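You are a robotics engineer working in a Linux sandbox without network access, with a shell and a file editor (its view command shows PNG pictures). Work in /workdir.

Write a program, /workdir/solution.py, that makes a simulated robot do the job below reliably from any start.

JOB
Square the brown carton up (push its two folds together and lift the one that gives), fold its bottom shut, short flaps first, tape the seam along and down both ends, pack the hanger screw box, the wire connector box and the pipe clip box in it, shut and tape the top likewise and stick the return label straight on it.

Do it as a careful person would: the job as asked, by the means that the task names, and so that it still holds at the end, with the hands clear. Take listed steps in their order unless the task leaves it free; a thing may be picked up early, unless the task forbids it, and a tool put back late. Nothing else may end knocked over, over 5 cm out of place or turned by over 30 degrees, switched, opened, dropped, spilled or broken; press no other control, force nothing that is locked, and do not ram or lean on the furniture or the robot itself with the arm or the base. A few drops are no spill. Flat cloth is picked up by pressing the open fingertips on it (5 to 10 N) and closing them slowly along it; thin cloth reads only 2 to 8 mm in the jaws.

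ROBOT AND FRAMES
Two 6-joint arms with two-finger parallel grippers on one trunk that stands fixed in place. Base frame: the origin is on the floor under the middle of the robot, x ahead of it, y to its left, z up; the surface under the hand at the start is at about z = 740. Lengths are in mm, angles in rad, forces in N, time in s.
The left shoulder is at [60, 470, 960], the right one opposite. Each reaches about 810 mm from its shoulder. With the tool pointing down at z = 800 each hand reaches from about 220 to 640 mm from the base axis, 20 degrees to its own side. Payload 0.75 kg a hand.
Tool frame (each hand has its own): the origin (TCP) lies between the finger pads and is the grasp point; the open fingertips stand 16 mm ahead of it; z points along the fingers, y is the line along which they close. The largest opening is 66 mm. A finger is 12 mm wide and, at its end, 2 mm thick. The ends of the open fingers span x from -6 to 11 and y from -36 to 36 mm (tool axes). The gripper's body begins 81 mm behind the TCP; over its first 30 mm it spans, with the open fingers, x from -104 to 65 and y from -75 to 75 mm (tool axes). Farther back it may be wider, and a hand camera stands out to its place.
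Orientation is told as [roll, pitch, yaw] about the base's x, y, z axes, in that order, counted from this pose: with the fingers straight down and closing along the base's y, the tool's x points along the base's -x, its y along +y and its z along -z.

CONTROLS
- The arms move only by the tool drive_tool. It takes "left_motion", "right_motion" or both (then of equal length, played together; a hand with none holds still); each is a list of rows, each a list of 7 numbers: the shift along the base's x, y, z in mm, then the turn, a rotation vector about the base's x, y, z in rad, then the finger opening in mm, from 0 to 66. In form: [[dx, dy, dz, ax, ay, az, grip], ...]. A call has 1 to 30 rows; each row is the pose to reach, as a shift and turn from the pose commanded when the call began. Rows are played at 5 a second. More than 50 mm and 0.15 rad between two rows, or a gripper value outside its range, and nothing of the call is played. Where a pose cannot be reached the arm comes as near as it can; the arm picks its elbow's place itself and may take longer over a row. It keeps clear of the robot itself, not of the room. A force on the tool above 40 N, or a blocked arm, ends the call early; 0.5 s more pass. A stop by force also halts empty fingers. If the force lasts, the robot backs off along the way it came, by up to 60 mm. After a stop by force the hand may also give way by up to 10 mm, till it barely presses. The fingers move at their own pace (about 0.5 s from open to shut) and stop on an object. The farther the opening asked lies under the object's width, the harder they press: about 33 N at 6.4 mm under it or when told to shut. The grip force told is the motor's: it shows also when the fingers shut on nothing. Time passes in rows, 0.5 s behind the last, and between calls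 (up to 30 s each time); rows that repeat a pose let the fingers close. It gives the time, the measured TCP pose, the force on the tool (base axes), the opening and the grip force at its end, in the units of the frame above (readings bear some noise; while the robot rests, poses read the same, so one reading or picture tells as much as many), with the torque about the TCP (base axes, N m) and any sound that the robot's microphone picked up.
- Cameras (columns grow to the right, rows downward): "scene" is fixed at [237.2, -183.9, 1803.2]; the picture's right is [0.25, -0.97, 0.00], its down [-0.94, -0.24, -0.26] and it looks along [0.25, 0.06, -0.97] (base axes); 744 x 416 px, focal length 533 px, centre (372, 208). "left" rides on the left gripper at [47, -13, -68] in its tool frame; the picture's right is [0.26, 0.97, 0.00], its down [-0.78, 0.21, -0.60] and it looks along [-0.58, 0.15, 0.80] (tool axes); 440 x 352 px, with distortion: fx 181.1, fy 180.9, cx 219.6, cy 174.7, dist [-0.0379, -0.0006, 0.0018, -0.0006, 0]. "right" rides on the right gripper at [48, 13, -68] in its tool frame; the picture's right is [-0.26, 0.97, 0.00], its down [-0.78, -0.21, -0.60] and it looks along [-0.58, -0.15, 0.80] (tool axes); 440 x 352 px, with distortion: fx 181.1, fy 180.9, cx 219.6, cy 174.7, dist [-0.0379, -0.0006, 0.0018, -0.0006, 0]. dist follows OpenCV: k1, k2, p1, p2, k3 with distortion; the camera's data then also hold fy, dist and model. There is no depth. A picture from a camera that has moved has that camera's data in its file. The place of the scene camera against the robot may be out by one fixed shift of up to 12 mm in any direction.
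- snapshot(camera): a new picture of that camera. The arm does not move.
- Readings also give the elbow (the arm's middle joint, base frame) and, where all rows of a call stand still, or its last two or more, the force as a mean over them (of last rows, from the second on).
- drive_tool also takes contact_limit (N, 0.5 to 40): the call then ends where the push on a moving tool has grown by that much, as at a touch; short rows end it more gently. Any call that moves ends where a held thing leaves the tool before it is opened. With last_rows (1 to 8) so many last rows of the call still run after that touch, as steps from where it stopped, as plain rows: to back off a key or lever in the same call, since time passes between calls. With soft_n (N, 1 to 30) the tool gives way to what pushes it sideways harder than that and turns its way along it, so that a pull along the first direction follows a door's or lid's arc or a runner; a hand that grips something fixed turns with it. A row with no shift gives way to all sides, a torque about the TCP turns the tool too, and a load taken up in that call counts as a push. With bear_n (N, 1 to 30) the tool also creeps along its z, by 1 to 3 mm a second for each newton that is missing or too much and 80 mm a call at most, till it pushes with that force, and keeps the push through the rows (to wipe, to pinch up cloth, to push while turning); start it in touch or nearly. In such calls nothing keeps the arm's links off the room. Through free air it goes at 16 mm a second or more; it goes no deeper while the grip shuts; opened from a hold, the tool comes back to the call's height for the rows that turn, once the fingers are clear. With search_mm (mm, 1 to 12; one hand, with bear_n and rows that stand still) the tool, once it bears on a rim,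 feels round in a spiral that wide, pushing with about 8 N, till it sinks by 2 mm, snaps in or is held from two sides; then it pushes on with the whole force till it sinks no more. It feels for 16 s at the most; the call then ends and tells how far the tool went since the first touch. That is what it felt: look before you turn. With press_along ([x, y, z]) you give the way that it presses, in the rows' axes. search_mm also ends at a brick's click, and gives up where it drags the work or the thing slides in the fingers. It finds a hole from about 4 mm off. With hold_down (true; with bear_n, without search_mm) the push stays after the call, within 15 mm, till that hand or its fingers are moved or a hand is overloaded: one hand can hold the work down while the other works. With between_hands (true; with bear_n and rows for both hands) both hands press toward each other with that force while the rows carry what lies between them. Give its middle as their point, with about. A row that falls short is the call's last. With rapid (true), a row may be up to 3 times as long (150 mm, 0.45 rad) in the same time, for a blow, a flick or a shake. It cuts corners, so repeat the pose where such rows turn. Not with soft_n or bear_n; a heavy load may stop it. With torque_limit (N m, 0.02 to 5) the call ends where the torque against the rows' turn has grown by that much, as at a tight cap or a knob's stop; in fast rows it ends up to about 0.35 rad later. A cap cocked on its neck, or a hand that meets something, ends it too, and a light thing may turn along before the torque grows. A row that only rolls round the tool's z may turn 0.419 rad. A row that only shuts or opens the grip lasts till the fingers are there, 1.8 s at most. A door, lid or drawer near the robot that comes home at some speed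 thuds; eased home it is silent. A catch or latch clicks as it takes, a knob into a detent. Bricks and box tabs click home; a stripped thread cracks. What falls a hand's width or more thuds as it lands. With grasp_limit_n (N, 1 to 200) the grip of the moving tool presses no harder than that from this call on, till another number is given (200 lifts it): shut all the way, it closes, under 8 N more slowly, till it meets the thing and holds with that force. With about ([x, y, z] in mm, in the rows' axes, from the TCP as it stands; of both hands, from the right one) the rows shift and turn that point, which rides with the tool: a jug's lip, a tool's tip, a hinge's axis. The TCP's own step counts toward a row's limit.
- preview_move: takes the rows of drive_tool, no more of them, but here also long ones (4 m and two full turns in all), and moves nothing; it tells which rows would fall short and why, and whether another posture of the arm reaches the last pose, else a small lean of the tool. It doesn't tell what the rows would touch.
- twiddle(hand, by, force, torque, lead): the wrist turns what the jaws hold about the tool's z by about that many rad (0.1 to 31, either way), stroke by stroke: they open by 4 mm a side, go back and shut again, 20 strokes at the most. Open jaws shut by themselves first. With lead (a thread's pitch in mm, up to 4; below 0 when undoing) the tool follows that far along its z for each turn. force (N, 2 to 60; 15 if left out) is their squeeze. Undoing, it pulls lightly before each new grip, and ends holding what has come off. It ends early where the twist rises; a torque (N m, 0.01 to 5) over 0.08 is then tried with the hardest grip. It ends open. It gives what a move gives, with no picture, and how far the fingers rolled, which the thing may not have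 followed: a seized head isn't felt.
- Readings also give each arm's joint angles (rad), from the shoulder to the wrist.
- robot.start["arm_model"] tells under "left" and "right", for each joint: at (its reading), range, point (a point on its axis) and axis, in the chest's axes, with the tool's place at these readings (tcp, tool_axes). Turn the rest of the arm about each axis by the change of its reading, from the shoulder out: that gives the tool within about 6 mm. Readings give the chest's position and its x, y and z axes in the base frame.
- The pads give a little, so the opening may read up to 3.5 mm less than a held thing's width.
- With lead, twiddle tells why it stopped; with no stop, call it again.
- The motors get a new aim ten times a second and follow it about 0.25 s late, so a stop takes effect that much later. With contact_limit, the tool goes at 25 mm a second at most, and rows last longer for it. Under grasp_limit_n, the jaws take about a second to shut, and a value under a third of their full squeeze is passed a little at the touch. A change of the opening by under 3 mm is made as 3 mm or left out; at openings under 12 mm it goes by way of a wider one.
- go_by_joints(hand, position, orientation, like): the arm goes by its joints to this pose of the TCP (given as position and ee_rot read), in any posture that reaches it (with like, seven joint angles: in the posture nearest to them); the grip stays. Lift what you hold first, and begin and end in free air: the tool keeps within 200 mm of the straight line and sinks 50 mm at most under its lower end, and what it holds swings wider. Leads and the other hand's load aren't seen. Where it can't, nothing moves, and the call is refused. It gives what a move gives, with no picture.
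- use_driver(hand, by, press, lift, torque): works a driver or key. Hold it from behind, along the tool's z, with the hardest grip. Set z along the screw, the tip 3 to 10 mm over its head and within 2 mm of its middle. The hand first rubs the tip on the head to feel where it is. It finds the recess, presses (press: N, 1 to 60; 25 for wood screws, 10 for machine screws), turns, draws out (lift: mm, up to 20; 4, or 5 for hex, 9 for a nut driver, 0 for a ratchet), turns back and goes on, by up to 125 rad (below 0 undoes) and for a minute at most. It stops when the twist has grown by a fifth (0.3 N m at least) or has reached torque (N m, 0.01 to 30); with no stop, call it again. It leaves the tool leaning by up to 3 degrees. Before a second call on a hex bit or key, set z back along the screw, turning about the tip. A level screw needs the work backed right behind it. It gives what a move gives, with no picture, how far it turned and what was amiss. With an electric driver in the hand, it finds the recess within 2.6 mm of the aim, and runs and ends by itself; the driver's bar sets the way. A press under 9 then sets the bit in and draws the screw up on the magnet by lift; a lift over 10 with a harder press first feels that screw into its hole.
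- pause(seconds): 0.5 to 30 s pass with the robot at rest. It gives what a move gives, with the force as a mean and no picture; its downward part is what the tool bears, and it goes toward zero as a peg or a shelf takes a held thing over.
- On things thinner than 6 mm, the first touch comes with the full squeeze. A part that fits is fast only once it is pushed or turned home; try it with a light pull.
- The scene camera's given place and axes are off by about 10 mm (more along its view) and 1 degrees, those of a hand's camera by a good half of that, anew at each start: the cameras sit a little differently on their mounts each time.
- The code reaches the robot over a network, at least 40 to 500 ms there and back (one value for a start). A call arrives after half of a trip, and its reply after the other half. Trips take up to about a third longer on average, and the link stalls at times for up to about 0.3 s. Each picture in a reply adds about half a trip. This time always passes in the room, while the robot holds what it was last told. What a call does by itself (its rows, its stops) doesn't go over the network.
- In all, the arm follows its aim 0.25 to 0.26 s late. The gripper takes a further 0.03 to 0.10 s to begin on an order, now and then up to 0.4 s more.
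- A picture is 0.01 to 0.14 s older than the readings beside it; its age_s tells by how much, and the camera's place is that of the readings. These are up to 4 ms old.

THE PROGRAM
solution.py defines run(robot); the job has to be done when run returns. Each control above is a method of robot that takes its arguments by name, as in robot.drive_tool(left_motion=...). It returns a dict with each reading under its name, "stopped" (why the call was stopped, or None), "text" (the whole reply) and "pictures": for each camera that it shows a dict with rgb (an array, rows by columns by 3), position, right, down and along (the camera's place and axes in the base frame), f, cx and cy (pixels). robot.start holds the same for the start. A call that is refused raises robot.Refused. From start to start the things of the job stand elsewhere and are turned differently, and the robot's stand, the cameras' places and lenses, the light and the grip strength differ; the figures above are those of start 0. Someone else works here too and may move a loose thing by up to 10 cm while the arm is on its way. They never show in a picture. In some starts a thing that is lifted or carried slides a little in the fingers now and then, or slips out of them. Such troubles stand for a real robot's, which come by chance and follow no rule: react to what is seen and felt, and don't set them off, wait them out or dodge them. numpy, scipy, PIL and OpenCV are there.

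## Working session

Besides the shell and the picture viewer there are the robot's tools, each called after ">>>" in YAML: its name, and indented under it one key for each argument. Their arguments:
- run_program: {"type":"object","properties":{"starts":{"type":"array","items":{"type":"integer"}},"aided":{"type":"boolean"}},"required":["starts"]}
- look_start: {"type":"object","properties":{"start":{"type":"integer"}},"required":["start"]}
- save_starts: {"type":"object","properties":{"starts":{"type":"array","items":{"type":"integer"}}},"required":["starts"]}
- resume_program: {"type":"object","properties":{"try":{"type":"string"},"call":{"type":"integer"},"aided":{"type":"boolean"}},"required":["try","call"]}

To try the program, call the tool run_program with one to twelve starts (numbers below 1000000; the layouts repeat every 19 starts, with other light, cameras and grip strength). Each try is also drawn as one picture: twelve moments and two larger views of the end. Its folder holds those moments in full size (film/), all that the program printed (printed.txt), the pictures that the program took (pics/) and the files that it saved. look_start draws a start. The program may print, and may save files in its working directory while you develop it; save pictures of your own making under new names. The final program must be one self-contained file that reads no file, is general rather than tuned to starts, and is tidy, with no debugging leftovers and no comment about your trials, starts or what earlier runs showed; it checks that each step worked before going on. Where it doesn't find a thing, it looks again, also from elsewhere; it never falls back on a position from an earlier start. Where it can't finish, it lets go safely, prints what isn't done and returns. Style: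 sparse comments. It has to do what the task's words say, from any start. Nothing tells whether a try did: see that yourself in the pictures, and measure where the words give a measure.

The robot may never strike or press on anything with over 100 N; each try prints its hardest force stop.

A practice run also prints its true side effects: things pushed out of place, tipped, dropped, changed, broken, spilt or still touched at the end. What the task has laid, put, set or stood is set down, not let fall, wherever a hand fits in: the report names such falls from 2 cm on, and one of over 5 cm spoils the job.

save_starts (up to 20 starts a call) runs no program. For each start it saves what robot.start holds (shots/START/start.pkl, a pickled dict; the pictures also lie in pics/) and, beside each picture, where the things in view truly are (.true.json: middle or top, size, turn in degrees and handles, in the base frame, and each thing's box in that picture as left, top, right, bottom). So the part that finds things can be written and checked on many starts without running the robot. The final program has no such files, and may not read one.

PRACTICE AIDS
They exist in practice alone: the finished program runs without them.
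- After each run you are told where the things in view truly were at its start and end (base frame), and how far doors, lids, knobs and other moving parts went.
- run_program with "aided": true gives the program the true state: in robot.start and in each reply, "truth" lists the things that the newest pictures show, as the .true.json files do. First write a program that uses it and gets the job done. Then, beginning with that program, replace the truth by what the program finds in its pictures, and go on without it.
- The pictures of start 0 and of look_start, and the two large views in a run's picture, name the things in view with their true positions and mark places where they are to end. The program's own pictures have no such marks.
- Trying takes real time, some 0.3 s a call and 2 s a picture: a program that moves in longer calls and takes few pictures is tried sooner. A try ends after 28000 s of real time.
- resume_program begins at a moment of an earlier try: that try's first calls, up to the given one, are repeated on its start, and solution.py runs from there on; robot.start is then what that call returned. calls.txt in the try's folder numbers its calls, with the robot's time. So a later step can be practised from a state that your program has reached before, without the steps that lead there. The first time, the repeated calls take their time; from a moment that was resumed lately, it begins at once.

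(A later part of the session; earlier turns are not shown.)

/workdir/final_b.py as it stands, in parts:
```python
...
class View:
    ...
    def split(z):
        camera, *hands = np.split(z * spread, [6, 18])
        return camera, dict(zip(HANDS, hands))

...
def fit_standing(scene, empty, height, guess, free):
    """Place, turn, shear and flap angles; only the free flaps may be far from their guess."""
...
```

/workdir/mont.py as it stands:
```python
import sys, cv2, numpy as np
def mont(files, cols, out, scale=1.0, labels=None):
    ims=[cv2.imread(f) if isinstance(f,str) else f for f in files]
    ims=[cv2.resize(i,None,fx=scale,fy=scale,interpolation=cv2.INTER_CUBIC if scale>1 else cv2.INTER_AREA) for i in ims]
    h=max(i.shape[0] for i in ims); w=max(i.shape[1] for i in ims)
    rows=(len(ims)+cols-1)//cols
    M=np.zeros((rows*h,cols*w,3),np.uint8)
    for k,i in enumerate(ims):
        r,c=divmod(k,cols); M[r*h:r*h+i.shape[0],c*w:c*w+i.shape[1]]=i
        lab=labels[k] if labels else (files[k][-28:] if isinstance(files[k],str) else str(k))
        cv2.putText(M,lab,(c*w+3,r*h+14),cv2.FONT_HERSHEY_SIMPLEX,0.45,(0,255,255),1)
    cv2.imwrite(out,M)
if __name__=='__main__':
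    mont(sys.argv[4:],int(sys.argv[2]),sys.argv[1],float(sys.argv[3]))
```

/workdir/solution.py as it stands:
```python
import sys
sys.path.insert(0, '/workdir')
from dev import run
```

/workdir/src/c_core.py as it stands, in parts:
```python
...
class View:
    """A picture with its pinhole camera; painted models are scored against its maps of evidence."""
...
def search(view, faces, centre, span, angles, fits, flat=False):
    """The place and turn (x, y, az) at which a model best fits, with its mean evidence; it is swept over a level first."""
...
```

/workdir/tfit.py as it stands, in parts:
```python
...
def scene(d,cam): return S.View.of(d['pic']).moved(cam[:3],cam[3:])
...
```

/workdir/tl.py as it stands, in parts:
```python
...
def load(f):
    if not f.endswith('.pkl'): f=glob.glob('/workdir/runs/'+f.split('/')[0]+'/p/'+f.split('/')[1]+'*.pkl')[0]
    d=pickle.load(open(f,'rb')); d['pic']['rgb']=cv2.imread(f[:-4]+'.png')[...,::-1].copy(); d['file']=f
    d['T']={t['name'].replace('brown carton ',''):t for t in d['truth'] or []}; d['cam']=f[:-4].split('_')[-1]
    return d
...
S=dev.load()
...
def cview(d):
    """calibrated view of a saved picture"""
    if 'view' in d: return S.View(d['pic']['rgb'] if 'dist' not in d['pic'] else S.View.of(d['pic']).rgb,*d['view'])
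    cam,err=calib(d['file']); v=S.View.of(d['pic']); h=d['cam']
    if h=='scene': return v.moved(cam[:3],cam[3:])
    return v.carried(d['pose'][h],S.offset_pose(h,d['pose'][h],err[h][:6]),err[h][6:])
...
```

```bash
cd /workdir; grep -n "== 2 shut" -B22 -A34 runs/147_start1020/log.txt | cut -c1-190; grep "== back" -A9 runs/147_start1021/log.txt | cut -c1-160
```

```text
145-lifting (335,-230,847) (335,-230,847) 636.5 66.9
146-base {'left': (240, False), 'right': (120, False)}
147-#146 L(311,-52,866) lag(43,21,22) F(-4,6,6) g60 R(356,-404,876) lag(-3,1,-4) F(2,-2,3) g60
148-#147 L(313,-56,837) lag(3,-5,9) F(-4,8,6) g60 R(352,-398,846) lag(3,-0,1) F(-5,0,6) g60
149-#148 L(315,-60,843) lag(3,-5,14) F(-3,6,3) g60 R(356,-398,845) lag(3,-1,4) F(-4,2,3) g60
150-#149 L(318,-81,848) lag(2,-4,9) F(-5,8,5) g60 R(355,-380,843) lag(1,1,5) F(4,-4,-4) g60
151-#150 L(323,-94,847) lag(-3,9,9) F(-6,14,9) g59 R(361,-377,843) lag(-4,-2,6) F(6,-13,-9) g60 bear10
152-#151 L(323,-95,847) lag(-3,9,10) F(-6,16,8) g59 R(361,-377,843) lag(-4,-2,5) F(7,-14,-9) g60 bear10
153-span 253.0 [array([119.5,   4.4,   0.2]), array([-133.4,    8.3,   -4.1])]
154-#152 L(328,-96,848) lag(-10,5,24) F(4,3,-12) g60 R(364,-377,868) lag(-11,8,5) F(8,-14,-9) g60 bear10
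155-#153 L(347,-93,889) lag(-30,3,33) F(4,11,-12) g60 R(367,-378,888) lag(-15,9,4) F(10,-22,-8) g60 bear10
156-#154 L(351,-94,952) lag(-34,3,25) F(3,14,-6) g60 R(367,-380,933) lag(-14,11,6) F(9,-22,-10) g60 bear10
157-#155 L(352,-93,987) lag(-34,2,31) F(-3,22,-8) g60 R(366,-379,982) lag(-13,10,6) F(5,-21,-8) g60 bear10
158-#156 L(375,-7,972) lag(-25,2,17) F(2,11,-5) g60 R(388,-295,982) lag(-20,10,5) F(8,-16,-5) g60 bear10
159-#157 L(417,78,908) lag(-16,2,3) F(-8,16,5) g60 R(421,-209,906) lag(-20,8,2) F(-7,-15,4) g60 bear10
160-#158 L(414,82,895) lag(-12,3,-6) F(-7,12,9) g60 R(420,-204,888) lag(-18,10,1) F(-5,-14,6) g60 bear8
161-  standing (400,-63,875) 93 moved (5,-3) err (-4,1,-1) l0/-0 r0/-0 f0/0 b0/0 [83.8]
162-#160 L(414,82,895) lag(-12,3,-5) F(3,3,4) g60 R(417,-204,888) lag(-15,9,1) F(1,-7,4) g60 bear3
163-#161 L(415,120,882) lag(-3,13,7) F(8,-3,-8) g60 R(420,-250,886) lag(-3,-4,4) F(4,1,-1) g60
164-#162 L(413,140,1039) lag(-5,-0,7) F(-0,-0,-6) g60 R(420,-268,1037) lag(2,-1,12) F(1,1,-6) g60
165-#163 L(292,469,1103) lag(-26,-24,-30) F(8,-0,4) g60 R(263,-568,1093) lag(-2,-2,-1) F(6,-3,5) g60
166-  standing (399,-60,875) 93 moved (-1,2) err ? l0 r0 f0 b0 []
167:== 2 shut and tape its bottom @call 166 pics 38 clock 372 real 439 cpu 38
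168-  standing (399,-61,875) 92 moved (-1,-1) err ? l*-1 r*-1 f0 b0 []
169-excess 7.7 (395,-60,875) 90
170-#168 L(388,147,1032) lag(7,8,18) F(-8,6,-2) g56 R(403,-266,1032) lag(1,6,12) F(-8,-4,-2) g56
171-#169 L(388,104,983) lag(6,-5,7) F(-8,7,-2) g56 R(404,-220,988) lag(1,-0,3) F(1,1,4) g56
172-#170 L(393,98,989) lag(2,-5,8) F(-9,7,-2) g56 R(405,-219,987) lag(2,-1,6) F(4,2,4) g56
173-#171 L(393,97,989) lag(1,-4,9) F(-3,4,-2) g56 R(404,-220,987) lag(3,-0,9) F(-5,-2,-3) g56
174-#172 L(391,83,990) lag(1,-3,7) F(-9,8,-4) g56 R(402,-204,991) lag(2,3,7) F(-8,-4,-3) g56
175-#173 L(393,76,989) lag(-0,-6,9) F(-10,10,-4) g56 R(403,-199,991) lag(1,6,7) F(-9,-6,-2) g56
176-#174 L(395,70,989) lag(-5,-9,9) F(-8,12,-3) g56 R(404,-192,991) lag(-2,10,8) F(-8,-8,-1) g56
177-#175 L(394,60,989) lag(-8,-12,8) F(-10,14,-2) g56 R(402,-184,990) lag(-4,14,7) F(-7,-10,-0) g56
178-#176 L(393,49,985) lag(-9,-14,9) F(-9,16,-1) g56 R(401,-172,986) lag(-7,16,7) F(-6,-11,-1) g56
179-#177 L(392,39,978) lag(-9,-16,10) F(-9,14,-1) g56 R(400,-161,980) lag(-9,18,8) F(-6,-12,0) g56
180-#178 L(393,26,969) lag(-11,-15,9) F(-4,10,2) g56 R(397,-144,971) lag(-8,15,7) F(-7,-10,2) g56
181-#179 L(393,17,957) lag(-13,-15,6) F(-8,15,4) g56 R(398,-133,961) lag(-8,10,1) F(1,-3,7) g56
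182-#180 L(393,9,946) lag(-13,-9,-0) F(3,2,9) g56 R(397,-128,946) lag(-5,4,-0) F(1,-2,8) g56
183-#181 L(388,7,927) lag(-7,-6,2) F(-6,9,1) g56 R(393,-127,930) lag(3,-1,-1) F(-8,-5,4) g56
184-#182 L(386,12,911) lag(1,0,3) F(-8,8,1) g56 R(394,-132,916) lag(9,-9,-1) F(-8,-2,4) g56
185-#183 L(389,24,901) lag(6,3,3) F(-10,10,0) g56 R(404,-152,903) lag(6,-5,2) F(-7,-5,2) g56
186-#184 L(391,35,891) lag(7,5,4) F(-10,11,0) g56 R(403,-160,892) lag(5,-4,3) F(-8,-5,-1) g56
187-#185 L(391,40,886) lag(10,10,6) F(2,-7,3) g56 R(404,-165,891) lag(5,-8,1) F(2,4,4) g56
188-#187 L(394,13,940) lag(7,-0,25) F(11,-12,-0) g56 R(401,-134,946) lag(3,-3,18) F(10,8,-2) g56
189-#188 L(395,61,1014) lag(-6,2,-4) F(11,-11,2) g56 R(403,-185,1014) lag(0,1,2) F(1,1,-7) g56
190-#189 L(294,467,1107) lag(-9,-11,-25) F(7,-0,4) g56 R(263,-572,1101) lag(2,-4,-15) F(6,-4,4) g56
191-  standing (400,-59,875) 95 moved (1,2) err ? l*96 r*96 f0 b0 []
192-== long @call 192 pics 40 clock 419 real 496 cpu 41
193-#193 R(312,-68,1063) lag(-6,11,15) F(-6,-8,-3) g66
194-#194 R(313,-66,1035) lag(1,1,3) F(1,1,4) g66
195-#195 R(316,-65,1003) lag(-1,2,3) F(1,1,5) g66
196-#196 R(315,-64,1002) lag(-1,2,4) F(-0,-1,5) g2
197-#197 R(317,-64,1002) lag(-3,2,4) F(2,1,12) g2 bear8
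198-#198 L(504,29,1050) lag(12,18,24) F(-13,9,-5) g0
199-#199 L(506,29,1025) lag(1,-0,11) F(8,-4,3) g0
200-#200 L(508,29,1009) lag(-1,-1,2) F(3,-2,7) g0
201-#201 L(509,30,1001) lag(-4,-3,1) F(8,-4,8) g0
== back @call 388 pics 79 clock 755 real 1004 cpu 58
#389 R(271,-91,1236) lag(-4,-5,13) F(6,10,6) g22
#390 R(271,-91,1236) lag(-4,-4,13) F(4,8,5) g22
   held share 0.84 [ 31.6   6.5  -0.3 -14. ]
#393 R(513,-670,1063) lag(-0,-3,22) F(12,-7,-2) g22
#394 R(508,-668,1004) lag(1,3,7) F(0,-2,2) g22
#395 R(508,-668,1003) lag(3,0,10) F(-3,3,-0) g22
#396 R(384,-663,826) lag(7,-10,6) F(2,-0,3) g22
#397 R(382,-666,786) lag(-0,2,-3) F(0,0,16) g22
#398 R(381,-665,782) lag(1,0,1) F(1,-1,4) g56
--
== back @call 748 pics 134 clock 1481 real 2014 cpu 100
#749 R(270,-91,1150) lag(-1,1,9) F(-1,-0,-0) g22
#750 R(270,-91,1150) lag(-1,1,9) F(-2,-3,0) g22
   held share 0.84 [29.7 12.8 -0.2 -9.7]
#753 R(510,-670,1069) lag(0,-2,22) F(12,-8,-1) g22
#754 R(505,-667,1011) lag(1,2,6) F(0,-2,2) g22
#755 R(505,-667,1009) lag(3,-1,9) F(-2,2,-0) g22
#756 R(377,-663,827) lag(8,-10,5) F(0,-1,3) g22
#757 R(376,-665,785) lag(1,2,-2) F(-1,1,10) g22
#758 R(375,-665,782) lag(1,-0,1) F(-1,1,3) g56
```

```bash
cd /workdir; sed -n '/^def fit_standing/,/^def [a-z_]*(/p' src/c_core.py; sed -n '/^def standing_faces/,/^def [a-z_]*(/p' src/c_core.py; sed -n '/    def carry/,/def stand_up/p' src/d_steps.py; sed -n '/^def flap_point/,/^def [a-z_]*(/p' src/b_world.py
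```

```text
def fit_standing(scene, empty, height, guess, free):
    """Place, turn, shear and flap angles; only the free flaps may be far from their guess."""
    view = carton_view(scene, empty, vec(guess[0], guess[1], height), 560)
    gap = bool({'front', 'back'} & set(free) and min(guess[4:6]) > 60)
    free = [4 + FLAPS.index(flap) for flap in free]
    # A long flap that is half open looks much like a shut one, so it has to show clearly.
    likely, doubt = (90, 2) if gap else (guess[free], 1)
    stiff = np.array([0, 0, 0, 40 if height == ON_BOTTOM else 6] + [1.5 * (i not in free) for i in range(4, 8)])

    def score(x):
        return (view.score(standing_faces(view, height, *x, gap=gap)) - stiff @ (x - guess) ** 2 - doubt * surprise(x[free], likely, 15)
                - surprise(x[:3], guess[:3], (25, 25, 8)))

    def flaps(x):
        for i in free[::-1]:
            x = max((np.r_[x[:i], angle, x[i + 1:]] for angle in range(-42, 115, 6)), key=score)
        return x

    places = [guess + np.r_[shift, np.zeros(5)] for shift in itertools.product(*[range(-100, 101, 25)] * 2, (-20, -10, 0, 10, 20))]
    fits = []
    for seed in [guess, flaps(guess)] + sorted(places, key=score)[-2:]:
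        x = maximise(score, seed, (12, 12, 4, 1, 2, 2, 2, 2), 7, 24)[1]
        fits.append(maximise(score, flaps(x), (3, 3, 1.5, 1, 4, 4, 4, 4), 7, 24))
    return maximise(score, flaps(max(fits, key=lambda fit: fit[0])[1]), (2, 2, 1, 1, 3, 3, 3, 3), 8, 28)


def search(view, faces, centre, span, angles, fits, flat=False):
def standing_faces(view, height, x, y, az, shear, *angles, gap=False):
    """Walls, the gap between folded short flaps, then flaps (left, right, front, back); shear turns the short walls."""
    k = Thing((x, y, height), az)
    e, f = (LENGTH / 2 + 2) * k.e, (WIDTH / 2 + 2) * heading(az - 90 + shear)
    walls, flaps = [], []
    for (middle, half, hinge), angle in zip(((e, f, 47), (-e, f, 47), (-f, e, 51), (f, e, 51)), angles):
        out = vec(half[1], -half[0], 0) / math.sqrt(half @ half)
        out *= 1 if out @ middle > 0 else -1
        origin = k.c + middle - half + hinge * Z
        walls.append(panel(view, origin, 2 * half, (TABLE - origin[2]) * Z))
        flaps.append(panel(view, origin + .02 * half, 1.96 * half, (FLAP + 1) * (cos(angle) * Z - sin(angle) * out)))
    floor = [(panel(view, level(k.c - e - f, TABLE + 8), 2 * e, 2 * f)[0], CARDBOARD, False)] * int(height == ON_BOTTOM)
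    hole = [(panel(view, k.c + 47 * Z - e / 3 - f, e / 1.5, 2 * f)[0], HOLE, False)] * gap
    order = np.argsort([min(angle, 90) + 8 * (i < 2) for i, angle in enumerate(angles)])[::-1]
    return floor + walls + hole + [flaps[i] for i in order]


def bare_wood(tones):
    def carry(self, hold, goal, roll, place):
        """Take the carton between the fingertips at hold, roll it about its length and stand it at place."""
        top = max(hold.c[2], goal.c[2]) + 95
        spot = self.lifting_spot(hold) if roll == 90 else hold.c
        # Squeezing, the arms give way forward; and the carton comes down well clear of what stands behind its place.
        goal = Thing(goal.c - (11 if roll < 180 else 17) * X, goal.az)
        clear = goal.c - np.clip(45 - zone_gaps(place.c[None], place.az, [FOOT], outlines([self.feeder]))[0], 0, 32) * X
        middle = level((spot + clear) / 2 - 8 * X, top)
        over = [(level(spot, top), hold.az, 0)]
        over += [(middle, (hold.az + goal.az) / 2, t) for t in np.linspace(0, 1, 2 + int(roll // 45))]
        down = [(c, goal.az, 1) for c in (level(clear, top), clear + 34 * Z, goal.c + 24 * Z, goal.c + 18 * Z)]

        def grasp(h, style, c, az, t, gap=0):
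            twist, steep = style
            tilt = np.interp(c[2] if roll else hold.c[2], (811, 823, 845), (72, 76, 90))
            if steep:
                tilt = min(tilt, np.interp(c[2] if roll else 0, (top - 70, top), (58, 90)))
            R = aim(az + 90 + 90 * SIDE[h], tilt, twist - SIDE[h] * roll * t)
            return tip_at(c + SIDE[h] * (LENGTH / 2 + CARD + gap) * heading(az), R)

        def strain(h, style):
            ends = [[(k.c + up * Z, k.az, t, gap) for up, gap in ((150, 60), (30, 60), (0, 30), (0, 0))] for t, k in enumerate((hold, goal))]
            poses = [grasp(h, style, *s) for s in ends[0] + over * (roll > 0) + ends[1][::-1]]
            q = np.array([joints(h, *pose)[5] for pose in poses])
            gap = min(hand_gap(*pose, self.obstacles() + [TOP] + [PLATFORM] * (not roll)) for pose in poses)
            wrist = abs(q).max() + 40 * max(0, abs(q).max() - 2.75) + 4 * abs(np.diff(q)).max() + (not roll) * style[0] / 70
            return wrist + .1 * max(0, 35 - gap) + .4 * max(0, 20 - gap) + 3 * style[1]

        def span():
            return norm(self.tip('left') - self.tip('right'))

        def squeeze(ways, force=10, **options):
            done = self.go(ways, bear_n=force * (1 if self.boxes else 1.5), between_hands=True, **options)
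            if span() < LENGTH - 25:
                raise Failed('the carton slipped from the hands')
            return done

        def follow(stations, step):
            for _ in range(3):
                ways = {h: [grasp(h, base[h], *station) for station in stations] for h in HANDS}
                if squeeze(ways, step=step):
                    return
                stations = stations[np.argmin([row_count(self.cmd['left'], pose, 5, .03) for pose in ways['left']]):]

        # Until it is taped the carton shears between two points, so open fingers lie along its walls; they also steer it best.
        loose = roll < 180
        twists = [a for a in range(0, 360, 15) if not loose or abs(sin(a - roll)) < .55] if roll else [0, 180]
        base = {h: min(itertools.product(twists, (False, roll != 90)), key=lambda style: strain(h, style)) for h in HANDS}
        log('base', base)
        self.jaws.update(left=60 * loose, right=60 * loose)
        first = {h: grasp(h, base[h], hold.c - 5 * Z * (not loose), hold.az, 0, 24 + 6 * loose) for h in HANDS}
        self.travel({h: [grasp(h, base[h], hold.c + 150 * Z, hold.az, 0, 60), grasp(h, base[h], hold.c + 30 * Z, hold.az, 0, 35)]
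                     for h in HANDS})
        self.go(first, step=15)
        self.settle(first, 5)
        self.go({h: (self.cmd[h][0] - SIDE[h] * 20 * hold.e, self.cmd[h][1]) for h in HANDS}, step=6)
        for _ in range(4):
            before = span()
            squeeze(dict(self.cmd), rest=7)
            if before - span() < 2:
                break
        log('span', span(), [hold.local(self.tip(h)) for h in HANDS])
        for h in HANDS:
            self.cmd[h] = grasp(h, base[h], hold.c, hold.az, 0)[0], self.cmd[h][1]
        if roll:
            follow([(spot + 10 * Z, hold.az, 0), (spot + 25 * Z, hold.az, 0)], 6)
            # A stretched arm trails as it rises, which would shear the open carton.
            for height in np.linspace(spot[2] + 45, top, 3) if loose else ():
                squeeze({h: (self.cmd[h][0] + np.clip(height + 5 * SIDE[h] - self.tip(h)[2], 0, 55) * Z, self.cmd[h][1]) for h in HANDS}, step=9)
            follow(over[loose:], 9)
            self.flaps = dict.fromkeys(FLAPS, 0)
        self.carton = place
        follow(down if roll else [(goal.c + 8 * Z, goal.az, 1)], 10)
        along = -np.mean([goal.local(self.tip(h))[0] for h in HANDS])
        drop = np.mean([self.tip(h)[2] for h in HANDS]) - goal.c[2] + 6
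        squeeze({h: [(self.cmd[h][0] + along * goal.e - t * drop * Z, self.cmd[h][1]) for t in (.3, 1)] for h in HANDS}, 8, step=6)
        for _ in range(2):
            k = self.see_standing(hidden=True)
            if norm(k.c - place.c) < 10 and abs(k.az - place.az) < 4 or max(abs(k.local(self.tip(h))[1]) for h in HANDS) > 40:
                break
            squeeze({h: (self.cmd[h][0] + place.at(SIDE[h] * LENGTH / 2) - k.at(SIDE[h] * LENGTH / 2), self.cmd[h][1])
                     for h in HANDS}, 8, step=5)
        squeeze(dict(self.cmd), 3, rest=3)
        # The lag of each arm is let out first, or the hand that leaves last would push the carton on.
        rest = {h: (level(self.pose(h)[0], self.cmd[h][0][2]), self.cmd[h][1]) for h in HANDS}
        self.go({h: [(p, R), (p + SIDE[h] * 50 * goal.e, R)] for h, (p, R) in rest.items()}, step=10)
        self.withdraw(**{h: SIDE[h] * 20 * goal.e + 160 * Z for h in HANDS})

    def place_for(self, height):
        place = plan_place(STAGES['bottom' if height == ON_FLAPS else 'top'], self.obstacles(), self.edges, self.carton)[1]
        return Thing(level(place.c, height), place.az)

    def stand_up(self):
def flap_point(k, flap, radius, angle, along=0., off=5.):
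    """On the outer face of an upper flap of the standing carton; angle 90 is shut."""
    out, half, hinge, side = {'left': (k.e, LENGTH / 2 + 1, 47, k.f), 'right': (-k.e, LENGTH / 2 + 1, 47, k.f),
                              'front': (-k.f, WIDTH / 2 + 1, 51.5, k.e), 'back': (k.f, WIDTH / 2 + 1, 51.5, k.e)}[flap]
    return (k.c + half * out + hinge * Z + along * side + radius * (cos(angle) * Z - sin(angle) * out)
            + off * (cos(angle) * out + sin(angle) * Z))


# What each stage needs round the carton: rectangles (e0, e1, f0, f1) that must be free above a height,
# places (e, f, z) that each wrist must reach, the ends of its middle line, and their good and least distance
# from the table's edge.
FOOT = (-130, 130, -90, 90, 0)
STAGES = {
    'square': dict(free=[(-290, 134, -138, 138, 0), (0, 198, -138, 138, 50), (0, 270, -20, 20, 0),
                         (170, 250, -105, 65, 50), (-430, 0, -40, 40, 0)],
                   left=[(290, 0, 895), (370, 0, 830)], right=[(-70, 0, 1060), (-190, 0, 1110), (-450, 0, 900)],
                   ends=(-300, 150), margin=(42, 17), wish=None),
    'bottom': dict(free=[FOOT, (-290, 290, -30, 30, 45)],
                   left=[(218, 83, 1150), (221, -115, 1170), (150, 0, 1110)],
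                   right=[(-91, -87, 1180), (-87, 46, 1150), (-497, -164, 930), (-340, 0, 875)],
                   ends=(-120, 120), margin=(108, 42), wish=(395, -60, 90)),
    'top': dict(free=[FOOT, (-400, 340, -45, 35, 45)],
                left=[(210, 100, 1040), (221, -115, 1090), (24, 0, 975), (0, -24, 1020), (90, 0, 1160)],
                right=[(-91, -87, 1100), (-87, 46, 1070), (-497, -164, 850), (-340, 0, 815)],
                ends=(-120, 120), margin=(105, 42), wish=(395, 0, 90)),
}


def zone_gaps(centres, az, zones, points):
```

```bash
cd /workdir; python3 - <<'E'
import cv2,numpy as np,glob
a=cv2.imread('runs/146_start1020/pics/209_scene.png')[120:330,270:450]
f=[f for f in sorted(glob.glob('runs/147_start1020/p/*scene.png')) if 160<int(f.split('/')[-1][:4])<170]; print(f)
b=cv2.imread(f[-1])[120:330,270:450]
c=cv2.imread('runs/146_start1020/pics/201_scene.png')[120:330,270:450]
cv2.imwrite('v/b.png',cv2.resize(np.hstack([c,a,b]),None,fx=3.4,fy=3.4,interpolation=cv2.INTER_CUBIC))
E
cat tl.py; grep -h "standing" runs/142_start*/log.txt | grep -o "l\*-\?[0-9]*/\?-\?[0-9]* r\*-\?[0-9]/\?.*" | head -40; grep -h -A1 "^#.*bear8" runs/14[12]_start*/log.txt | grep standing | grep -o "l0.*\[.*\]" | grep -o "\[.*\]" | sort | tr '\n' ' '
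```

```text
['runs/147_start1020/p/0166_scene.png', 'runs/147_start1020/p/0167_scene.png']
"""Test data loader."""
import cv2,numpy as np,pickle,glob,os,json
from mont import mont
np.set_printoptions(precision=1,suppress=True,linewidth=200)
def load(f):
    if not f.endswith('.pkl'): f=glob.glob('/workdir/runs/'+f.split('/')[0]+'/p/'+f.split('/')[1]+'*.pkl')[0]
    d=pickle.load(open(f,'rb')); d['pic']['rgb']=cv2.imread(f[:-4]+'.png')[...,::-1].copy(); d['file']=f
    d['T']={t['name'].replace('brown carton ',''):t for t in d['truth'] or []}; d['cam']=f[:-4].split('_')[-1]
    return d
def proj(pic,p):
    d=(np.asarray(p,float)-pic['position'])@np.array([pic['right'],pic['down'],pic['along']]).T
    return d[...,:2]/d[...,2:]*pic['f']+(pic['cx'],pic['cy'])
def crop(im,c,r,s):
    cx,cy=int(c[0]),int(c[1]); i=cv2.copyMakeBorder(im,400,400,400,400,0)
    return cv2.resize(i[cy+400-r:cy+400+r,cx+400-r:cx+400+r],None,fx=s,fy=s,interpolation=cv2.INTER_CUBIC)

if os.path.exists('/workdir/v/a.png'): os.remove('/workdir/v/a.png')
import dev,time
S=dev.load()
def true_standing(d,guess):
    T=d['T']; cs=[]
    for n,t in T.items():
        if n.endswith('flap') and 'axis' in t and abs(t['axis'][2])<.2:
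            pv=np.array(t['pivot'],float); a=S.azimuth(t['axis']); long=n.split()[0] in('front','back')
            if long:
                az=S.wrap(a-90,180)+90; f=S.heading(az-90); cs.append((pv-np.sign((pv-guess.c)@f)*87*f,az))
    if not cs: return None,{}
    k=S.Thing(np.mean([c for c,_ in cs],0),np.mean([a for _,a in cs])); ang={}
    up='bottom' if guess.c[2]>850 else 'top'
    for n in ('left','right','front','back'):
        m=f'{n} {up} flap'
        if m in T:
            q=k.local(np.array(T[m]['pivot'])); ang[('left' if q[0]>0 else 'right') if n in('left','right') else ('back' if q[1]>0 else 'front')]=T[m]['now']
    return k,ang
def overlay(v,faces,s=1):
    im=v.rgb[...,::-1].copy(); c=v.paint(faces); im[c>=S.EDGES]=(0,0,255); return im
def grey(a,lo=-1,hi=1): return cv2.applyColorMap(np.clip((a-lo)/(hi-lo)*255,0,255).astype(np.uint8),cv2.COLORMAP_TURBO)
def calib(run):
    r=int(run.split('start')[1].split('/')[0]); return pickle.load(open(f'/workdir/v/c_{r}.pkl','rb')) if os.path.exists(f'/workdir/v/c_{r}.pkl') else (np.zeros(6),{h:np.zeros(12) for h in S.HANDS})
def cview(d):
    """calibrated view of a saved picture"""
    if 'view' in d: return S.View(d['pic']['rgb'] if 'dist' not in d['pic'] else S.View.of(d['pic']).rgb,*d['view'])
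    cam,err=calib(d['file']); v=S.View.of(d['pic']); h=d['cam']
    if h=='scene': return v.moved(cam[:3],cam[3:])
    return v.carried(d['pose'][h],S.offset_pose(h,d['pose'][h],err[h][:6]),err[h][6:])
def top(v,k,z,w,h,g=.5):
    e,f=np.meshgrid(np.arange(-w/2,w/2,g),np.arange(-h/2,h/2,g))
    return v.sample(v.rgb,S.level(k.c,z)+e[...,None]*k.e+f[...,None]*k.f)
l*-2 r*2/-0 f0/0 b0 [86.9]
l*91 r*97 f0 b0 []
l*-4 r*3 f0 b-17 []
l*-2 r*0 f0 b0 [89.4]
l*97 r*90 f0 b0 [88.8]
l*-1 r*-0 f0 b-21 []
l*0 r*-3 f0 b0 []
l*90 r*96 f0 b0 []
l*-5 r*2 f0 b-24 []
l*-1 r*-1 f0 b0 []
l*96 r*102 f0 b0 []
l*-0 r*-1 f0 b-19 []
l*-2 r*2 f0 b0 []
l*100 r*93 f0 b0 []
l*1 r*1 f0 b-25 []
l*-2 r*3 f0 b0 []
l*95 r*102 f0 b0 []
l*0 r*0 f0 b0 []
l*96 r*100 f0 b0 []
l*-1 r*-1 f0 b-18 []
l*-1 r*-1 f0 b0 []
l*102 r*93 f0 b0 []
l*-4 r*2 f0 b-14 []
l*1 r*-2 f0 b0 []
l*93 r*92 f0 b0 []
l*1 r*-3 f0 b-18 []
l*81 r*58 f0 b-18 []
l*84 r*60 f0 b-18 []
l*80 r*55 f0 b-18 []
l*-3 r*3 f0 b0 [86.8]
l*99 r*97 f0 b0 [87.7]
l*-1 r*1 f0 b-21 [88.1]
l*0 r*-0 f0 b0 [88.6]
l*95 r*91 f0 b0 []
l*0 r*0 f0 b-17 []
[81.5] [83.5] [84.8] [84.9] [85.8] [86.0] [86.5] [86.6] [86.8] [87.7] [87.7] [87.7] [87.7] [87.7] [87.9] [87.9] [88.1] [88.1] [88.1] [88.1] [88.3] [88.5] [88.5] [88.5] [88.5] [88.5] [88.5] [88.6] [88.6] [88.6] [88.6] [88.9] [89.1] [89.2] [89.9] [90.1] [90.1] [90.4] 
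```

View /workdir/v/b.png

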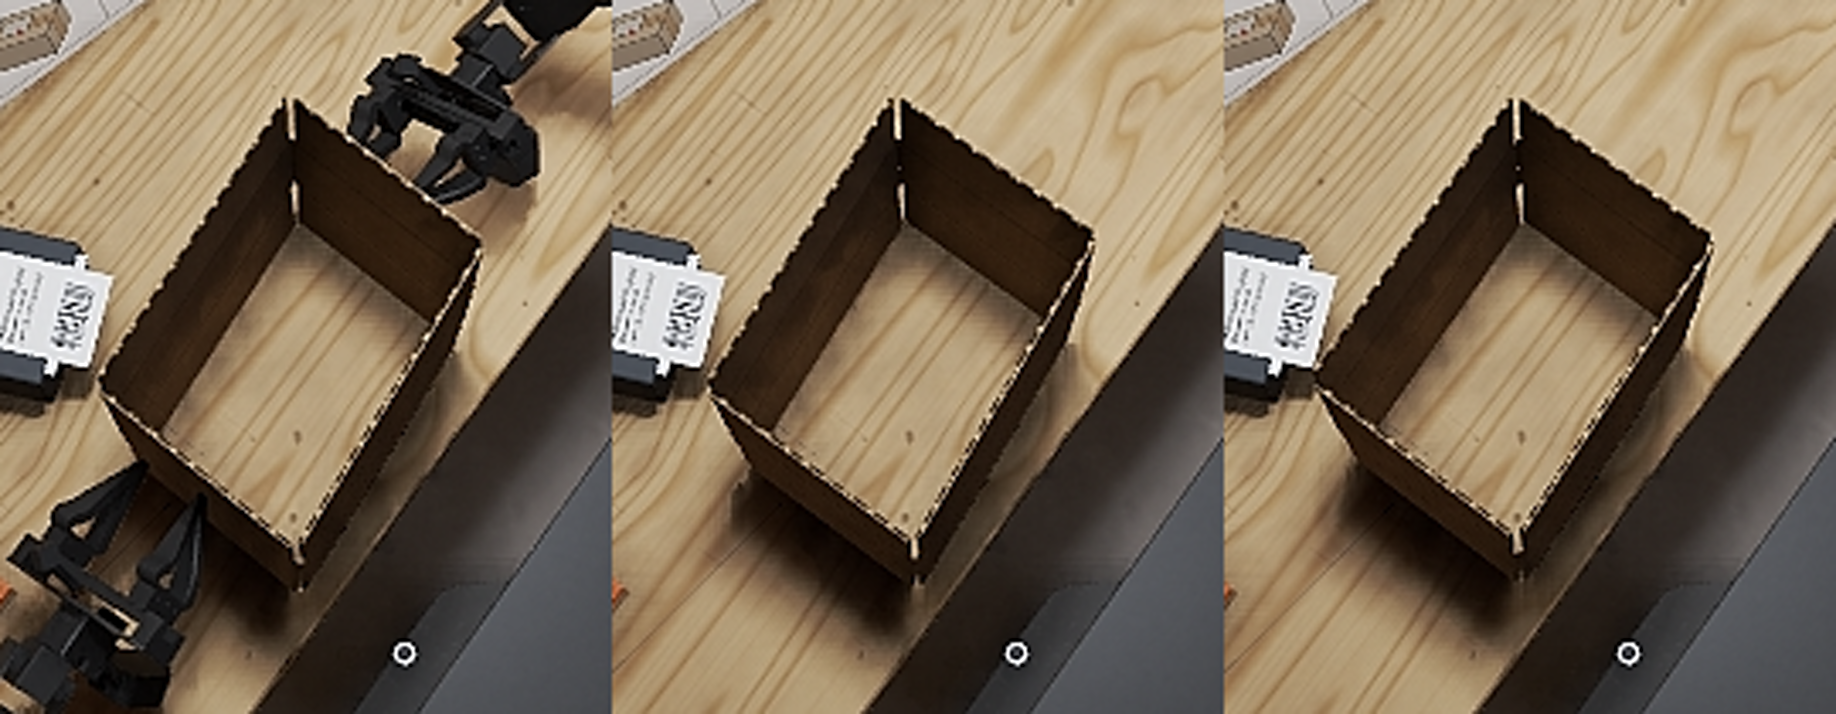

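```bash
cd /workdir; cat > peek.py <<'E'
import numpy as np
def run(robot):
    r=robot.start
    for h in 'left','right': print(h,r[h+'_position'],r[h+'_ee_rot'],r[h+'_ft_force'],r[h+'_opening'],r.get('stopped'))
    for c in 'scene','right':
        r=robot.snapshot(camera=c)
        for t in r.get('truth',[]):
            if 'wall' in t['name'] or 'inside' in t['name'] or 'gun' in t['name'] or 'bottom flap' in t['name']: print(c,t['name'],t.get('top') or t.get('centre'),t.get('yaw'),t.get('now'),t.get('handles') if 'gun' in t['name'] else '')
E
cat > peek_solution.py <<'E'
import sys
sys.path.insert(0, '/workdir')
from peek import run
E
cp peek_solution.py solution.py; grep -h "moved (" runs/147_start1020/log.txt | cut -c1-70 | tr '\n' ';'; grep -i "trouble" runs/147_start102*/log.txt
```

```text
  standing (400,-63,875) 93 moved (5,-3) err (-4,1,-1) l0/-0 r0/-0 f0/;  standing (399,-60,875) 93 moved (-1,2) err ? l0 r0 f0 b0 [];  standing (399,-61,875) 92 moved (-1,-1) err ? l*-1 r*-1 f0 b0 [];  standing (400,-59,875) 95 moved (1,2) err ? l*96 r*96 f0 b0 [];  standing (403,-52,875) 97 moved (4,7) err (-0,0,-1) l96/96 r96/94 f0;  standing (407,-59,875) 96 moved (3,-6) err (-1,-4,-1) l96/96 r96/94 ;  standing (407,-59,875) 97 moved (-0,-0) err (-2,-4,0) l96/96 r96/94 ;  standing (386,-23,875) 92 moved (-20,36) err (-2,1,-1) l96/96 r96/94;  standing (386,-26,875) 92 moved (0,-2) err ? l96 r96 f90 b90 [88.7];
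```

>>> resume_program:
  try: "146_start1020"
  call: 187
  aided: true

```text
start 1020: the program ran to its end; ended at 428 s after 2 calls; force stops 0; side effects: rt carton left bottom is still touched; rt carton back bottom is still touched; rt carton right bottom is still touched; rt carton front bottom is still touched; picture: runs/148_start1020/film.png
truly, at the start (base frame, mm): brown carton middle [450.0, -238.0, 742.0], turned -85.0 degrees; hanger screw box middle [342.0, 116.0, 760.0], turned 77.0 degrees; brown carton inside top [406.0, -242.0, 828.0], turned -85.0 degrees; wire connector box middle [474.0, 124.0, 760.0], turned 95.0 degrees; pipe clip box middle [354.0, -37.0, 758.0], turned 9.0 degrees; return label middle [605.0, 19.0, 815.0], turned -66.0 degrees; brown carton left bottom flap middle [357.0, -211.0, 749.0], turned to 0.0 degrees (shut 90.0, open 0.0); brown carton front bottom flap middle [357.0, -246.0, 742.0], turned to 0.0 degrees (shut 90.0, open 0.0); brown carton left wall middle [447.0, -203.0, 749.0], turned to 2.0 degrees (shut 90.0, open 0.0); brown carton back bottom flap middle [372.0, -415.0, 752.0], turned to 0.0 degrees (shut 90.0, open 0.0); brown carton left top flap middle [536.0, -195.0, 749.0], turned to 0.0 degrees (shut 90.0, open 0.0); label feeder middle [628.0, 29.0, 777.0], turned -66.0 degrees; brown carton back wall middle [465.0, -407.0, 752.0], turned to 178.0 degrees (shut 90.0, open 0.0); brown carton front top flap middle [543.0, -229.0, 742.0], turned to 0.0 degrees (shut 90.0, open 0.0); brown carton back top flap middle [559.0, -399.0, 752.0], turned to 0.0 degrees (shut 90.0, open 0.0)
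truly, at the end (base frame, mm): brown carton middle [313.0, -67.0, 876.0], turned -52.0 degrees; hanger screw box middle [403.0, 357.0, 760.0], turned -180.0 degrees; brown carton inside top [381.0, -14.0, 921.0], turned -52.0 degrees; wire connector box middle [521.0, 329.0, 760.0], turned -179.0 degrees; pipe clip box middle [510.0, 239.0, 758.0], turned -89.0 degrees; return label middle [605.0, 19.0, 815.0], turned -66.0 degrees; brown carton left bottom flap middle [326.0, 25.0, 966.0], turned to 9.2 degrees (shut 90.0, open 0.0); brown carton right bottom flap middle [472.0, -155.0, 966.0], turned to 9.4 degrees (shut 90.0, open 0.0); brown carton left wall middle [326.0, 32.0, 876.0], turned to 52.8 degrees (shut 90.0, open 0.0); brown carton right wall middle [473.0, -162.0, 876.0], turned to 52.8 degrees (shut 90.0, open 0.0); brown carton front bottom flap middle [310.0, -69.0, 970.0], turned to -3.9 degrees (shut 90.0, open 0.0); brown carton back bottom flap middle [488.0, -61.0, 970.0], turned to -4.0 degrees (shut 90.0, open 0.0); brown carton back wall middle [486.0, -63.0, 876.0], turned to 127.2 degrees (shut 90.0, open 0.0); brown carton left top flap middle [326.0, 32.0, 787.0], turned to -0.2 degrees (shut 90.0, open 0.0); brown carton right top flap middle [472.0, -162.0, 787.0], turned to 0.4 degrees (shut 90.0, open 0.0); brown carton front top flap middle [313.0, -67.0, 783.0], turned to -0.1 degrees (shut 90.0, open 0.0)
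truly, parts that move: brown carton left bottom flap turns from 90 (shut) to 0 (open) degrees: 0 at the start, -0.2 to 9.6 on the way, 9.2 at the end; brown carton front bottom flap turns from 90 (shut) to 0 (open) degrees: 0 at the start, -3.9 to 1.3 on the way, -3.9 at the end; brown carton left wall turns from 90 (shut) to 0 (open) degrees: 2 at the start, 2 to 135 on the way, 52.8 at the end; brown carton back bottom flap turns from 90 (shut) to 0 (open) degrees: 0 at the start, -4 to 0.1 on the way, -4 at the end; brown carton left top flap turns from 90 (shut) to 0 (open) degrees: 0 at the start, -0.2 to 0 on the way, -0.2 at the end; brown carton back wall turns from 90 (shut) to 0 (open) degrees: 178 at the start, 45 to 178 on the way, 127.2 at the end; brown carton front top flap turns from 90 (shut) to 0 (open) degrees: 0 at the start, -0.1 to 1.9 on the way, -0.1 at the end; brown carton back top flap turns from 90 (shut) to 0 (open) degrees: 0 at the start, 0 to 1.7 on the way, 0.8 at the end
left [386.6, 47.2, 995.6] [0.127, 0.496, 1.801] [-11.7, 14.0, -1.7] 55.5 None
right [414.3, -168.7, 991.5] [0.035, 0.489, -1.475] [-5.2, -9.1, 1.7] 55.8 None
scene brown carton inside [381.0, -14.0, 921.0] -52.0 None 
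scene brown carton left bottom flap [326.0, 25.0, 966.0] None 9.2 
scene brown carton right bottom flap [472.0, -155.0, 966.0] None 9.3 
scene brown carton left wall [326.0, 32.0, 876.0] None 53.0 
scene brown carton right wall [472.0, -162.0, 876.0] None 53.0 
scene brown carton front bottom flap [310.0, -69.0, 970.0] None -3.8 
scene brown carton back bottom flap [488.0, -61.0, 970.0] None -4.0 
scene brown carton back wall [486.0, -63.0, 876.0] None 127.0 
right brown carton inside [381.0, -14.0, 921.0] -52.0 None 
right brown carton left bottom flap [326.0, 25.0, 966.0] None 9.2 
right brown carton right bottom flap [472.0, -155.0, 966.0] None 9.4 
right brown carton left wall [326.0, 32.0, 876.0] None 52.9 
right brown carton right wall [473.0, -162.0, 876.0] None 52.9 
right brown carton front bottom flap [310.0, -69.0, 970.0] None -3.9 
right brown carton back bottom flap [488.0, -61.0, 970.0] None -4.0 
right brown carton back wall [486.0, -63.0, 876.0] None 127.1
```

```bash
cd /workdir; cat solution.py; cat > tshear.py <<'E'
from tl import *
import sys,re
rows=[]
for run in sorted(glob.glob('runs/14[127]_start*')):
    fs=sorted(glob.glob(run+'/p/*scene.pkl'))
    st=sorted(glob.glob(run+'/st_*.pkl'),key=lambda f:int(f.split('st_')[-1].split('_')[0]))
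    if len(st)<3: continue
    job=pickle.load(open(st[2],'rb'))
    D=[]
    for f in fs:
        d=pickle.load(open(f,'rb'))
        if 'see_standing' in d['who'] and d['step'][:1] in '12' and d['step'] and d['carton'][0][2]>850 and max(d['flaps'].values())<20 and 'fold_short' not in d['who']: D.append(f)
    out=[]
    for f in D[:4]:
        d=load(f); v=cview(d); T=d['T']; c,az=d['carton']
        t=[T[k]['now'] if k!='back wall' else 180-T[k]['now'] for k in ('left wall','right wall','back wall') if k in T][:1]
        fit,x=S.fit_standing(v,job['empty'],c[2],S.vec(*c[:2],az,0,0,0,0,0),())
        out.append(f"{'H' if 'carry' in d['who'] else '-'} az{x[2]:.0f} {90+x[3]:.1f}/{t[0] if t else '?'}")
    print(run[5:],' | '.join(out),flush=True)
E
timeout 500 python3 tshear.py 2>&1 | tail -30
```

```text
import sys
sys.path.insert(0, '/workdir')
from peek import run
142_start1002 H az97 88.6/85.8 | - az98 86.5/86.9 | - az97 87.6/86.9 | H az94 90.4/92.5
142_start1004 H az90 88.7/89.1 | - az90 89.6/89.4 | - az90 89.2/89.4
142_start1005 H az90 88.2/89.2 | - az90 89.4/? | - az90 88.1/?
142_start1011 H az92 86.0/86.5 | - az91 87.8/? | - az92 88.1/?
142_start112 H az91 87.9/87.9 | - az92 87.3/? | - az92 87.9/?
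142_start113 H az92 85.1/84.8 | - az92 86.1/? | - az92 86.1/?
142_start114 H az92 84.7/83.5 | - az92 87.7/? | - az92 86.4/?
142_start115 H az90 87.6/86.6 | - az90 89.1/? | - az90 88.1/?
142_start116 H az90 86.5/86.8 | - az91 88.1/? | - az90 88.6/?
142_start120 H az83 86.3/86.0 | - az83 85.4/86.8 | - az83 86.6/86.8
142_start121 
142_start122 H az95 85.2/81.5 | H az91 86.2/84.9 | - az90 89.6/88.6 | - az91 89.3/88.6
147_start1020 H az93 85.0/83.8 | - az93 86.5/? | - az93 87.0/?
147_start1021 H az91 87.7/87.4 | - az90 88.6/89.5 | - az90 89.2/89.5
```

```bash
cd /workdir; cat > /tmp/t.py <<'E'
from tl import *
import re,inspect
src=open('src/c_core.py').read(); fn=src[src.index('def fit_standing'):src.index('def search(')]
def variant(st):
    g=dict(S.__dict__); exec(fn.replace('else 6]',f'else {st}]'),g); return g['fit_standing']
F={s:variant(s) for s in (6,2,.5)}
def job_of(run): return pickle.load(open(sorted(glob.glob(run+'/st_*.pkl'),key=lambda f:int(f.split('st_')[-1].split('_')[0]))[2],'rb'))
job=job_of('runs/147_start1020'); v0=cview(load('runs/147_start1020/p/0166_scene.pkl'))
for n in '201','208','209':
    v=S.View(cv2.imread(f'runs/146_start1020/pics/{n}_scene.png')[...,::-1].copy(),v0.eye,v0.axes,v0.focal,v0.centre)
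    print(n,[(s,round(r[0]),r[1][:4].round(1).tolist()) for s,f in F.items() for r in [f(v,job['empty'],875,S.vec(399,-60,92,0,0,0,0,0),())]])
for run in sorted(glob.glob('runs/14[27]_start*')):
    if len(glob.glob(run+'/st_*'))<4: continue
    job=job_of(run); out=[]
    for f in sorted(glob.glob(run+'/p/*scene.pkl')):
        d=pickle.load(open(f,'rb'))
        if 'see_standing' in d['who'] and d['step'][:1]=='1' and d['carton'][0][2]>850:
            d=load(f); v=cview(d); T=d['T']; c,az=d['carton']
            t=[T[k]['now'] if k!='back wall' else 180-T[k]['now'] for k in ('left wall','right wall','back wall') if k in T][:1]
            out.append(f"{'H' if 'carry' in d['who'] else '-'} "+','.join('%.1f'%(90+F[s](v,job['empty'],c[2],S.vec(*c[:2],az,0,0,0,0,0),())[1][3]) for s in (2,.5))+f"/{t[0] if t else '?'}")
    print(run[5:],' | '.join(out),flush=True)
E
PYTHONPATH=.:$PYTHONPATH timeout 550 python3 /tmp/t.py
```

```text
201 [(6, 5433, [397.2, -60.5, 93.7, -5.7]), (2, 5579, [398.7, -59.1, 94.1, -6.3]), (0.5, 5741, [397.7, -58.6, 94.1, -7.1])]
208 [(6, 6022, [398.9, -61.3, 95.2, -4.7]), (2, 6141, [398.0, -59.6, 95.1, -6.0]), (0.5, 6218, [398.0, -59.8, 95.2, -5.9])]
209 [(6, 5899, [398.9, -60.4, 95.2, -5.2]), (2, 6005, [398.2, -59.5, 95.1, -6.3]), (0.5, 6072, [398.1, -59.6, 95.4, -6.1])]
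142_start1002 H 88.7,88.7/85.8 | - 86.7,86.6/86.9
142_start1004 H 88.6,88.7/89.1 | - 89.6,89.3/89.4
142_start1005 H 89.2,88.1/89.2 | - 89.8,89.8/?
142_start1011 H 87.0,85.8/86.5 | - 88.1,88.2/?
142_start112 H 89.4,89.0/87.9 | - 87.5,89.0/?
142_start113 H 84.9,84.8/84.8 | - 86.1,85.6/?
142_start114 H 84.4,83.2/83.5 | - 86.5,86.6/?
142_start115 H 87.0,86.3/86.6 | - 87.4,87.6/?
142_start116 H 87.3,87.3/86.8 | - 88.7,88.7/?
142_start120 H 85.1,84.8/86.0 | - 86.6,85.9/86.8
142_start122 H 83.1,83.5/81.5 | H 84.5,84.6/84.9 | - 89.7,89.4/88.6
147_start1020 H 84.2,84.7/83.8 | - 85.7,85.7/?
147_start1021 H 88.3,87.7/87.4 | - 88.9,88.5/89.5
```

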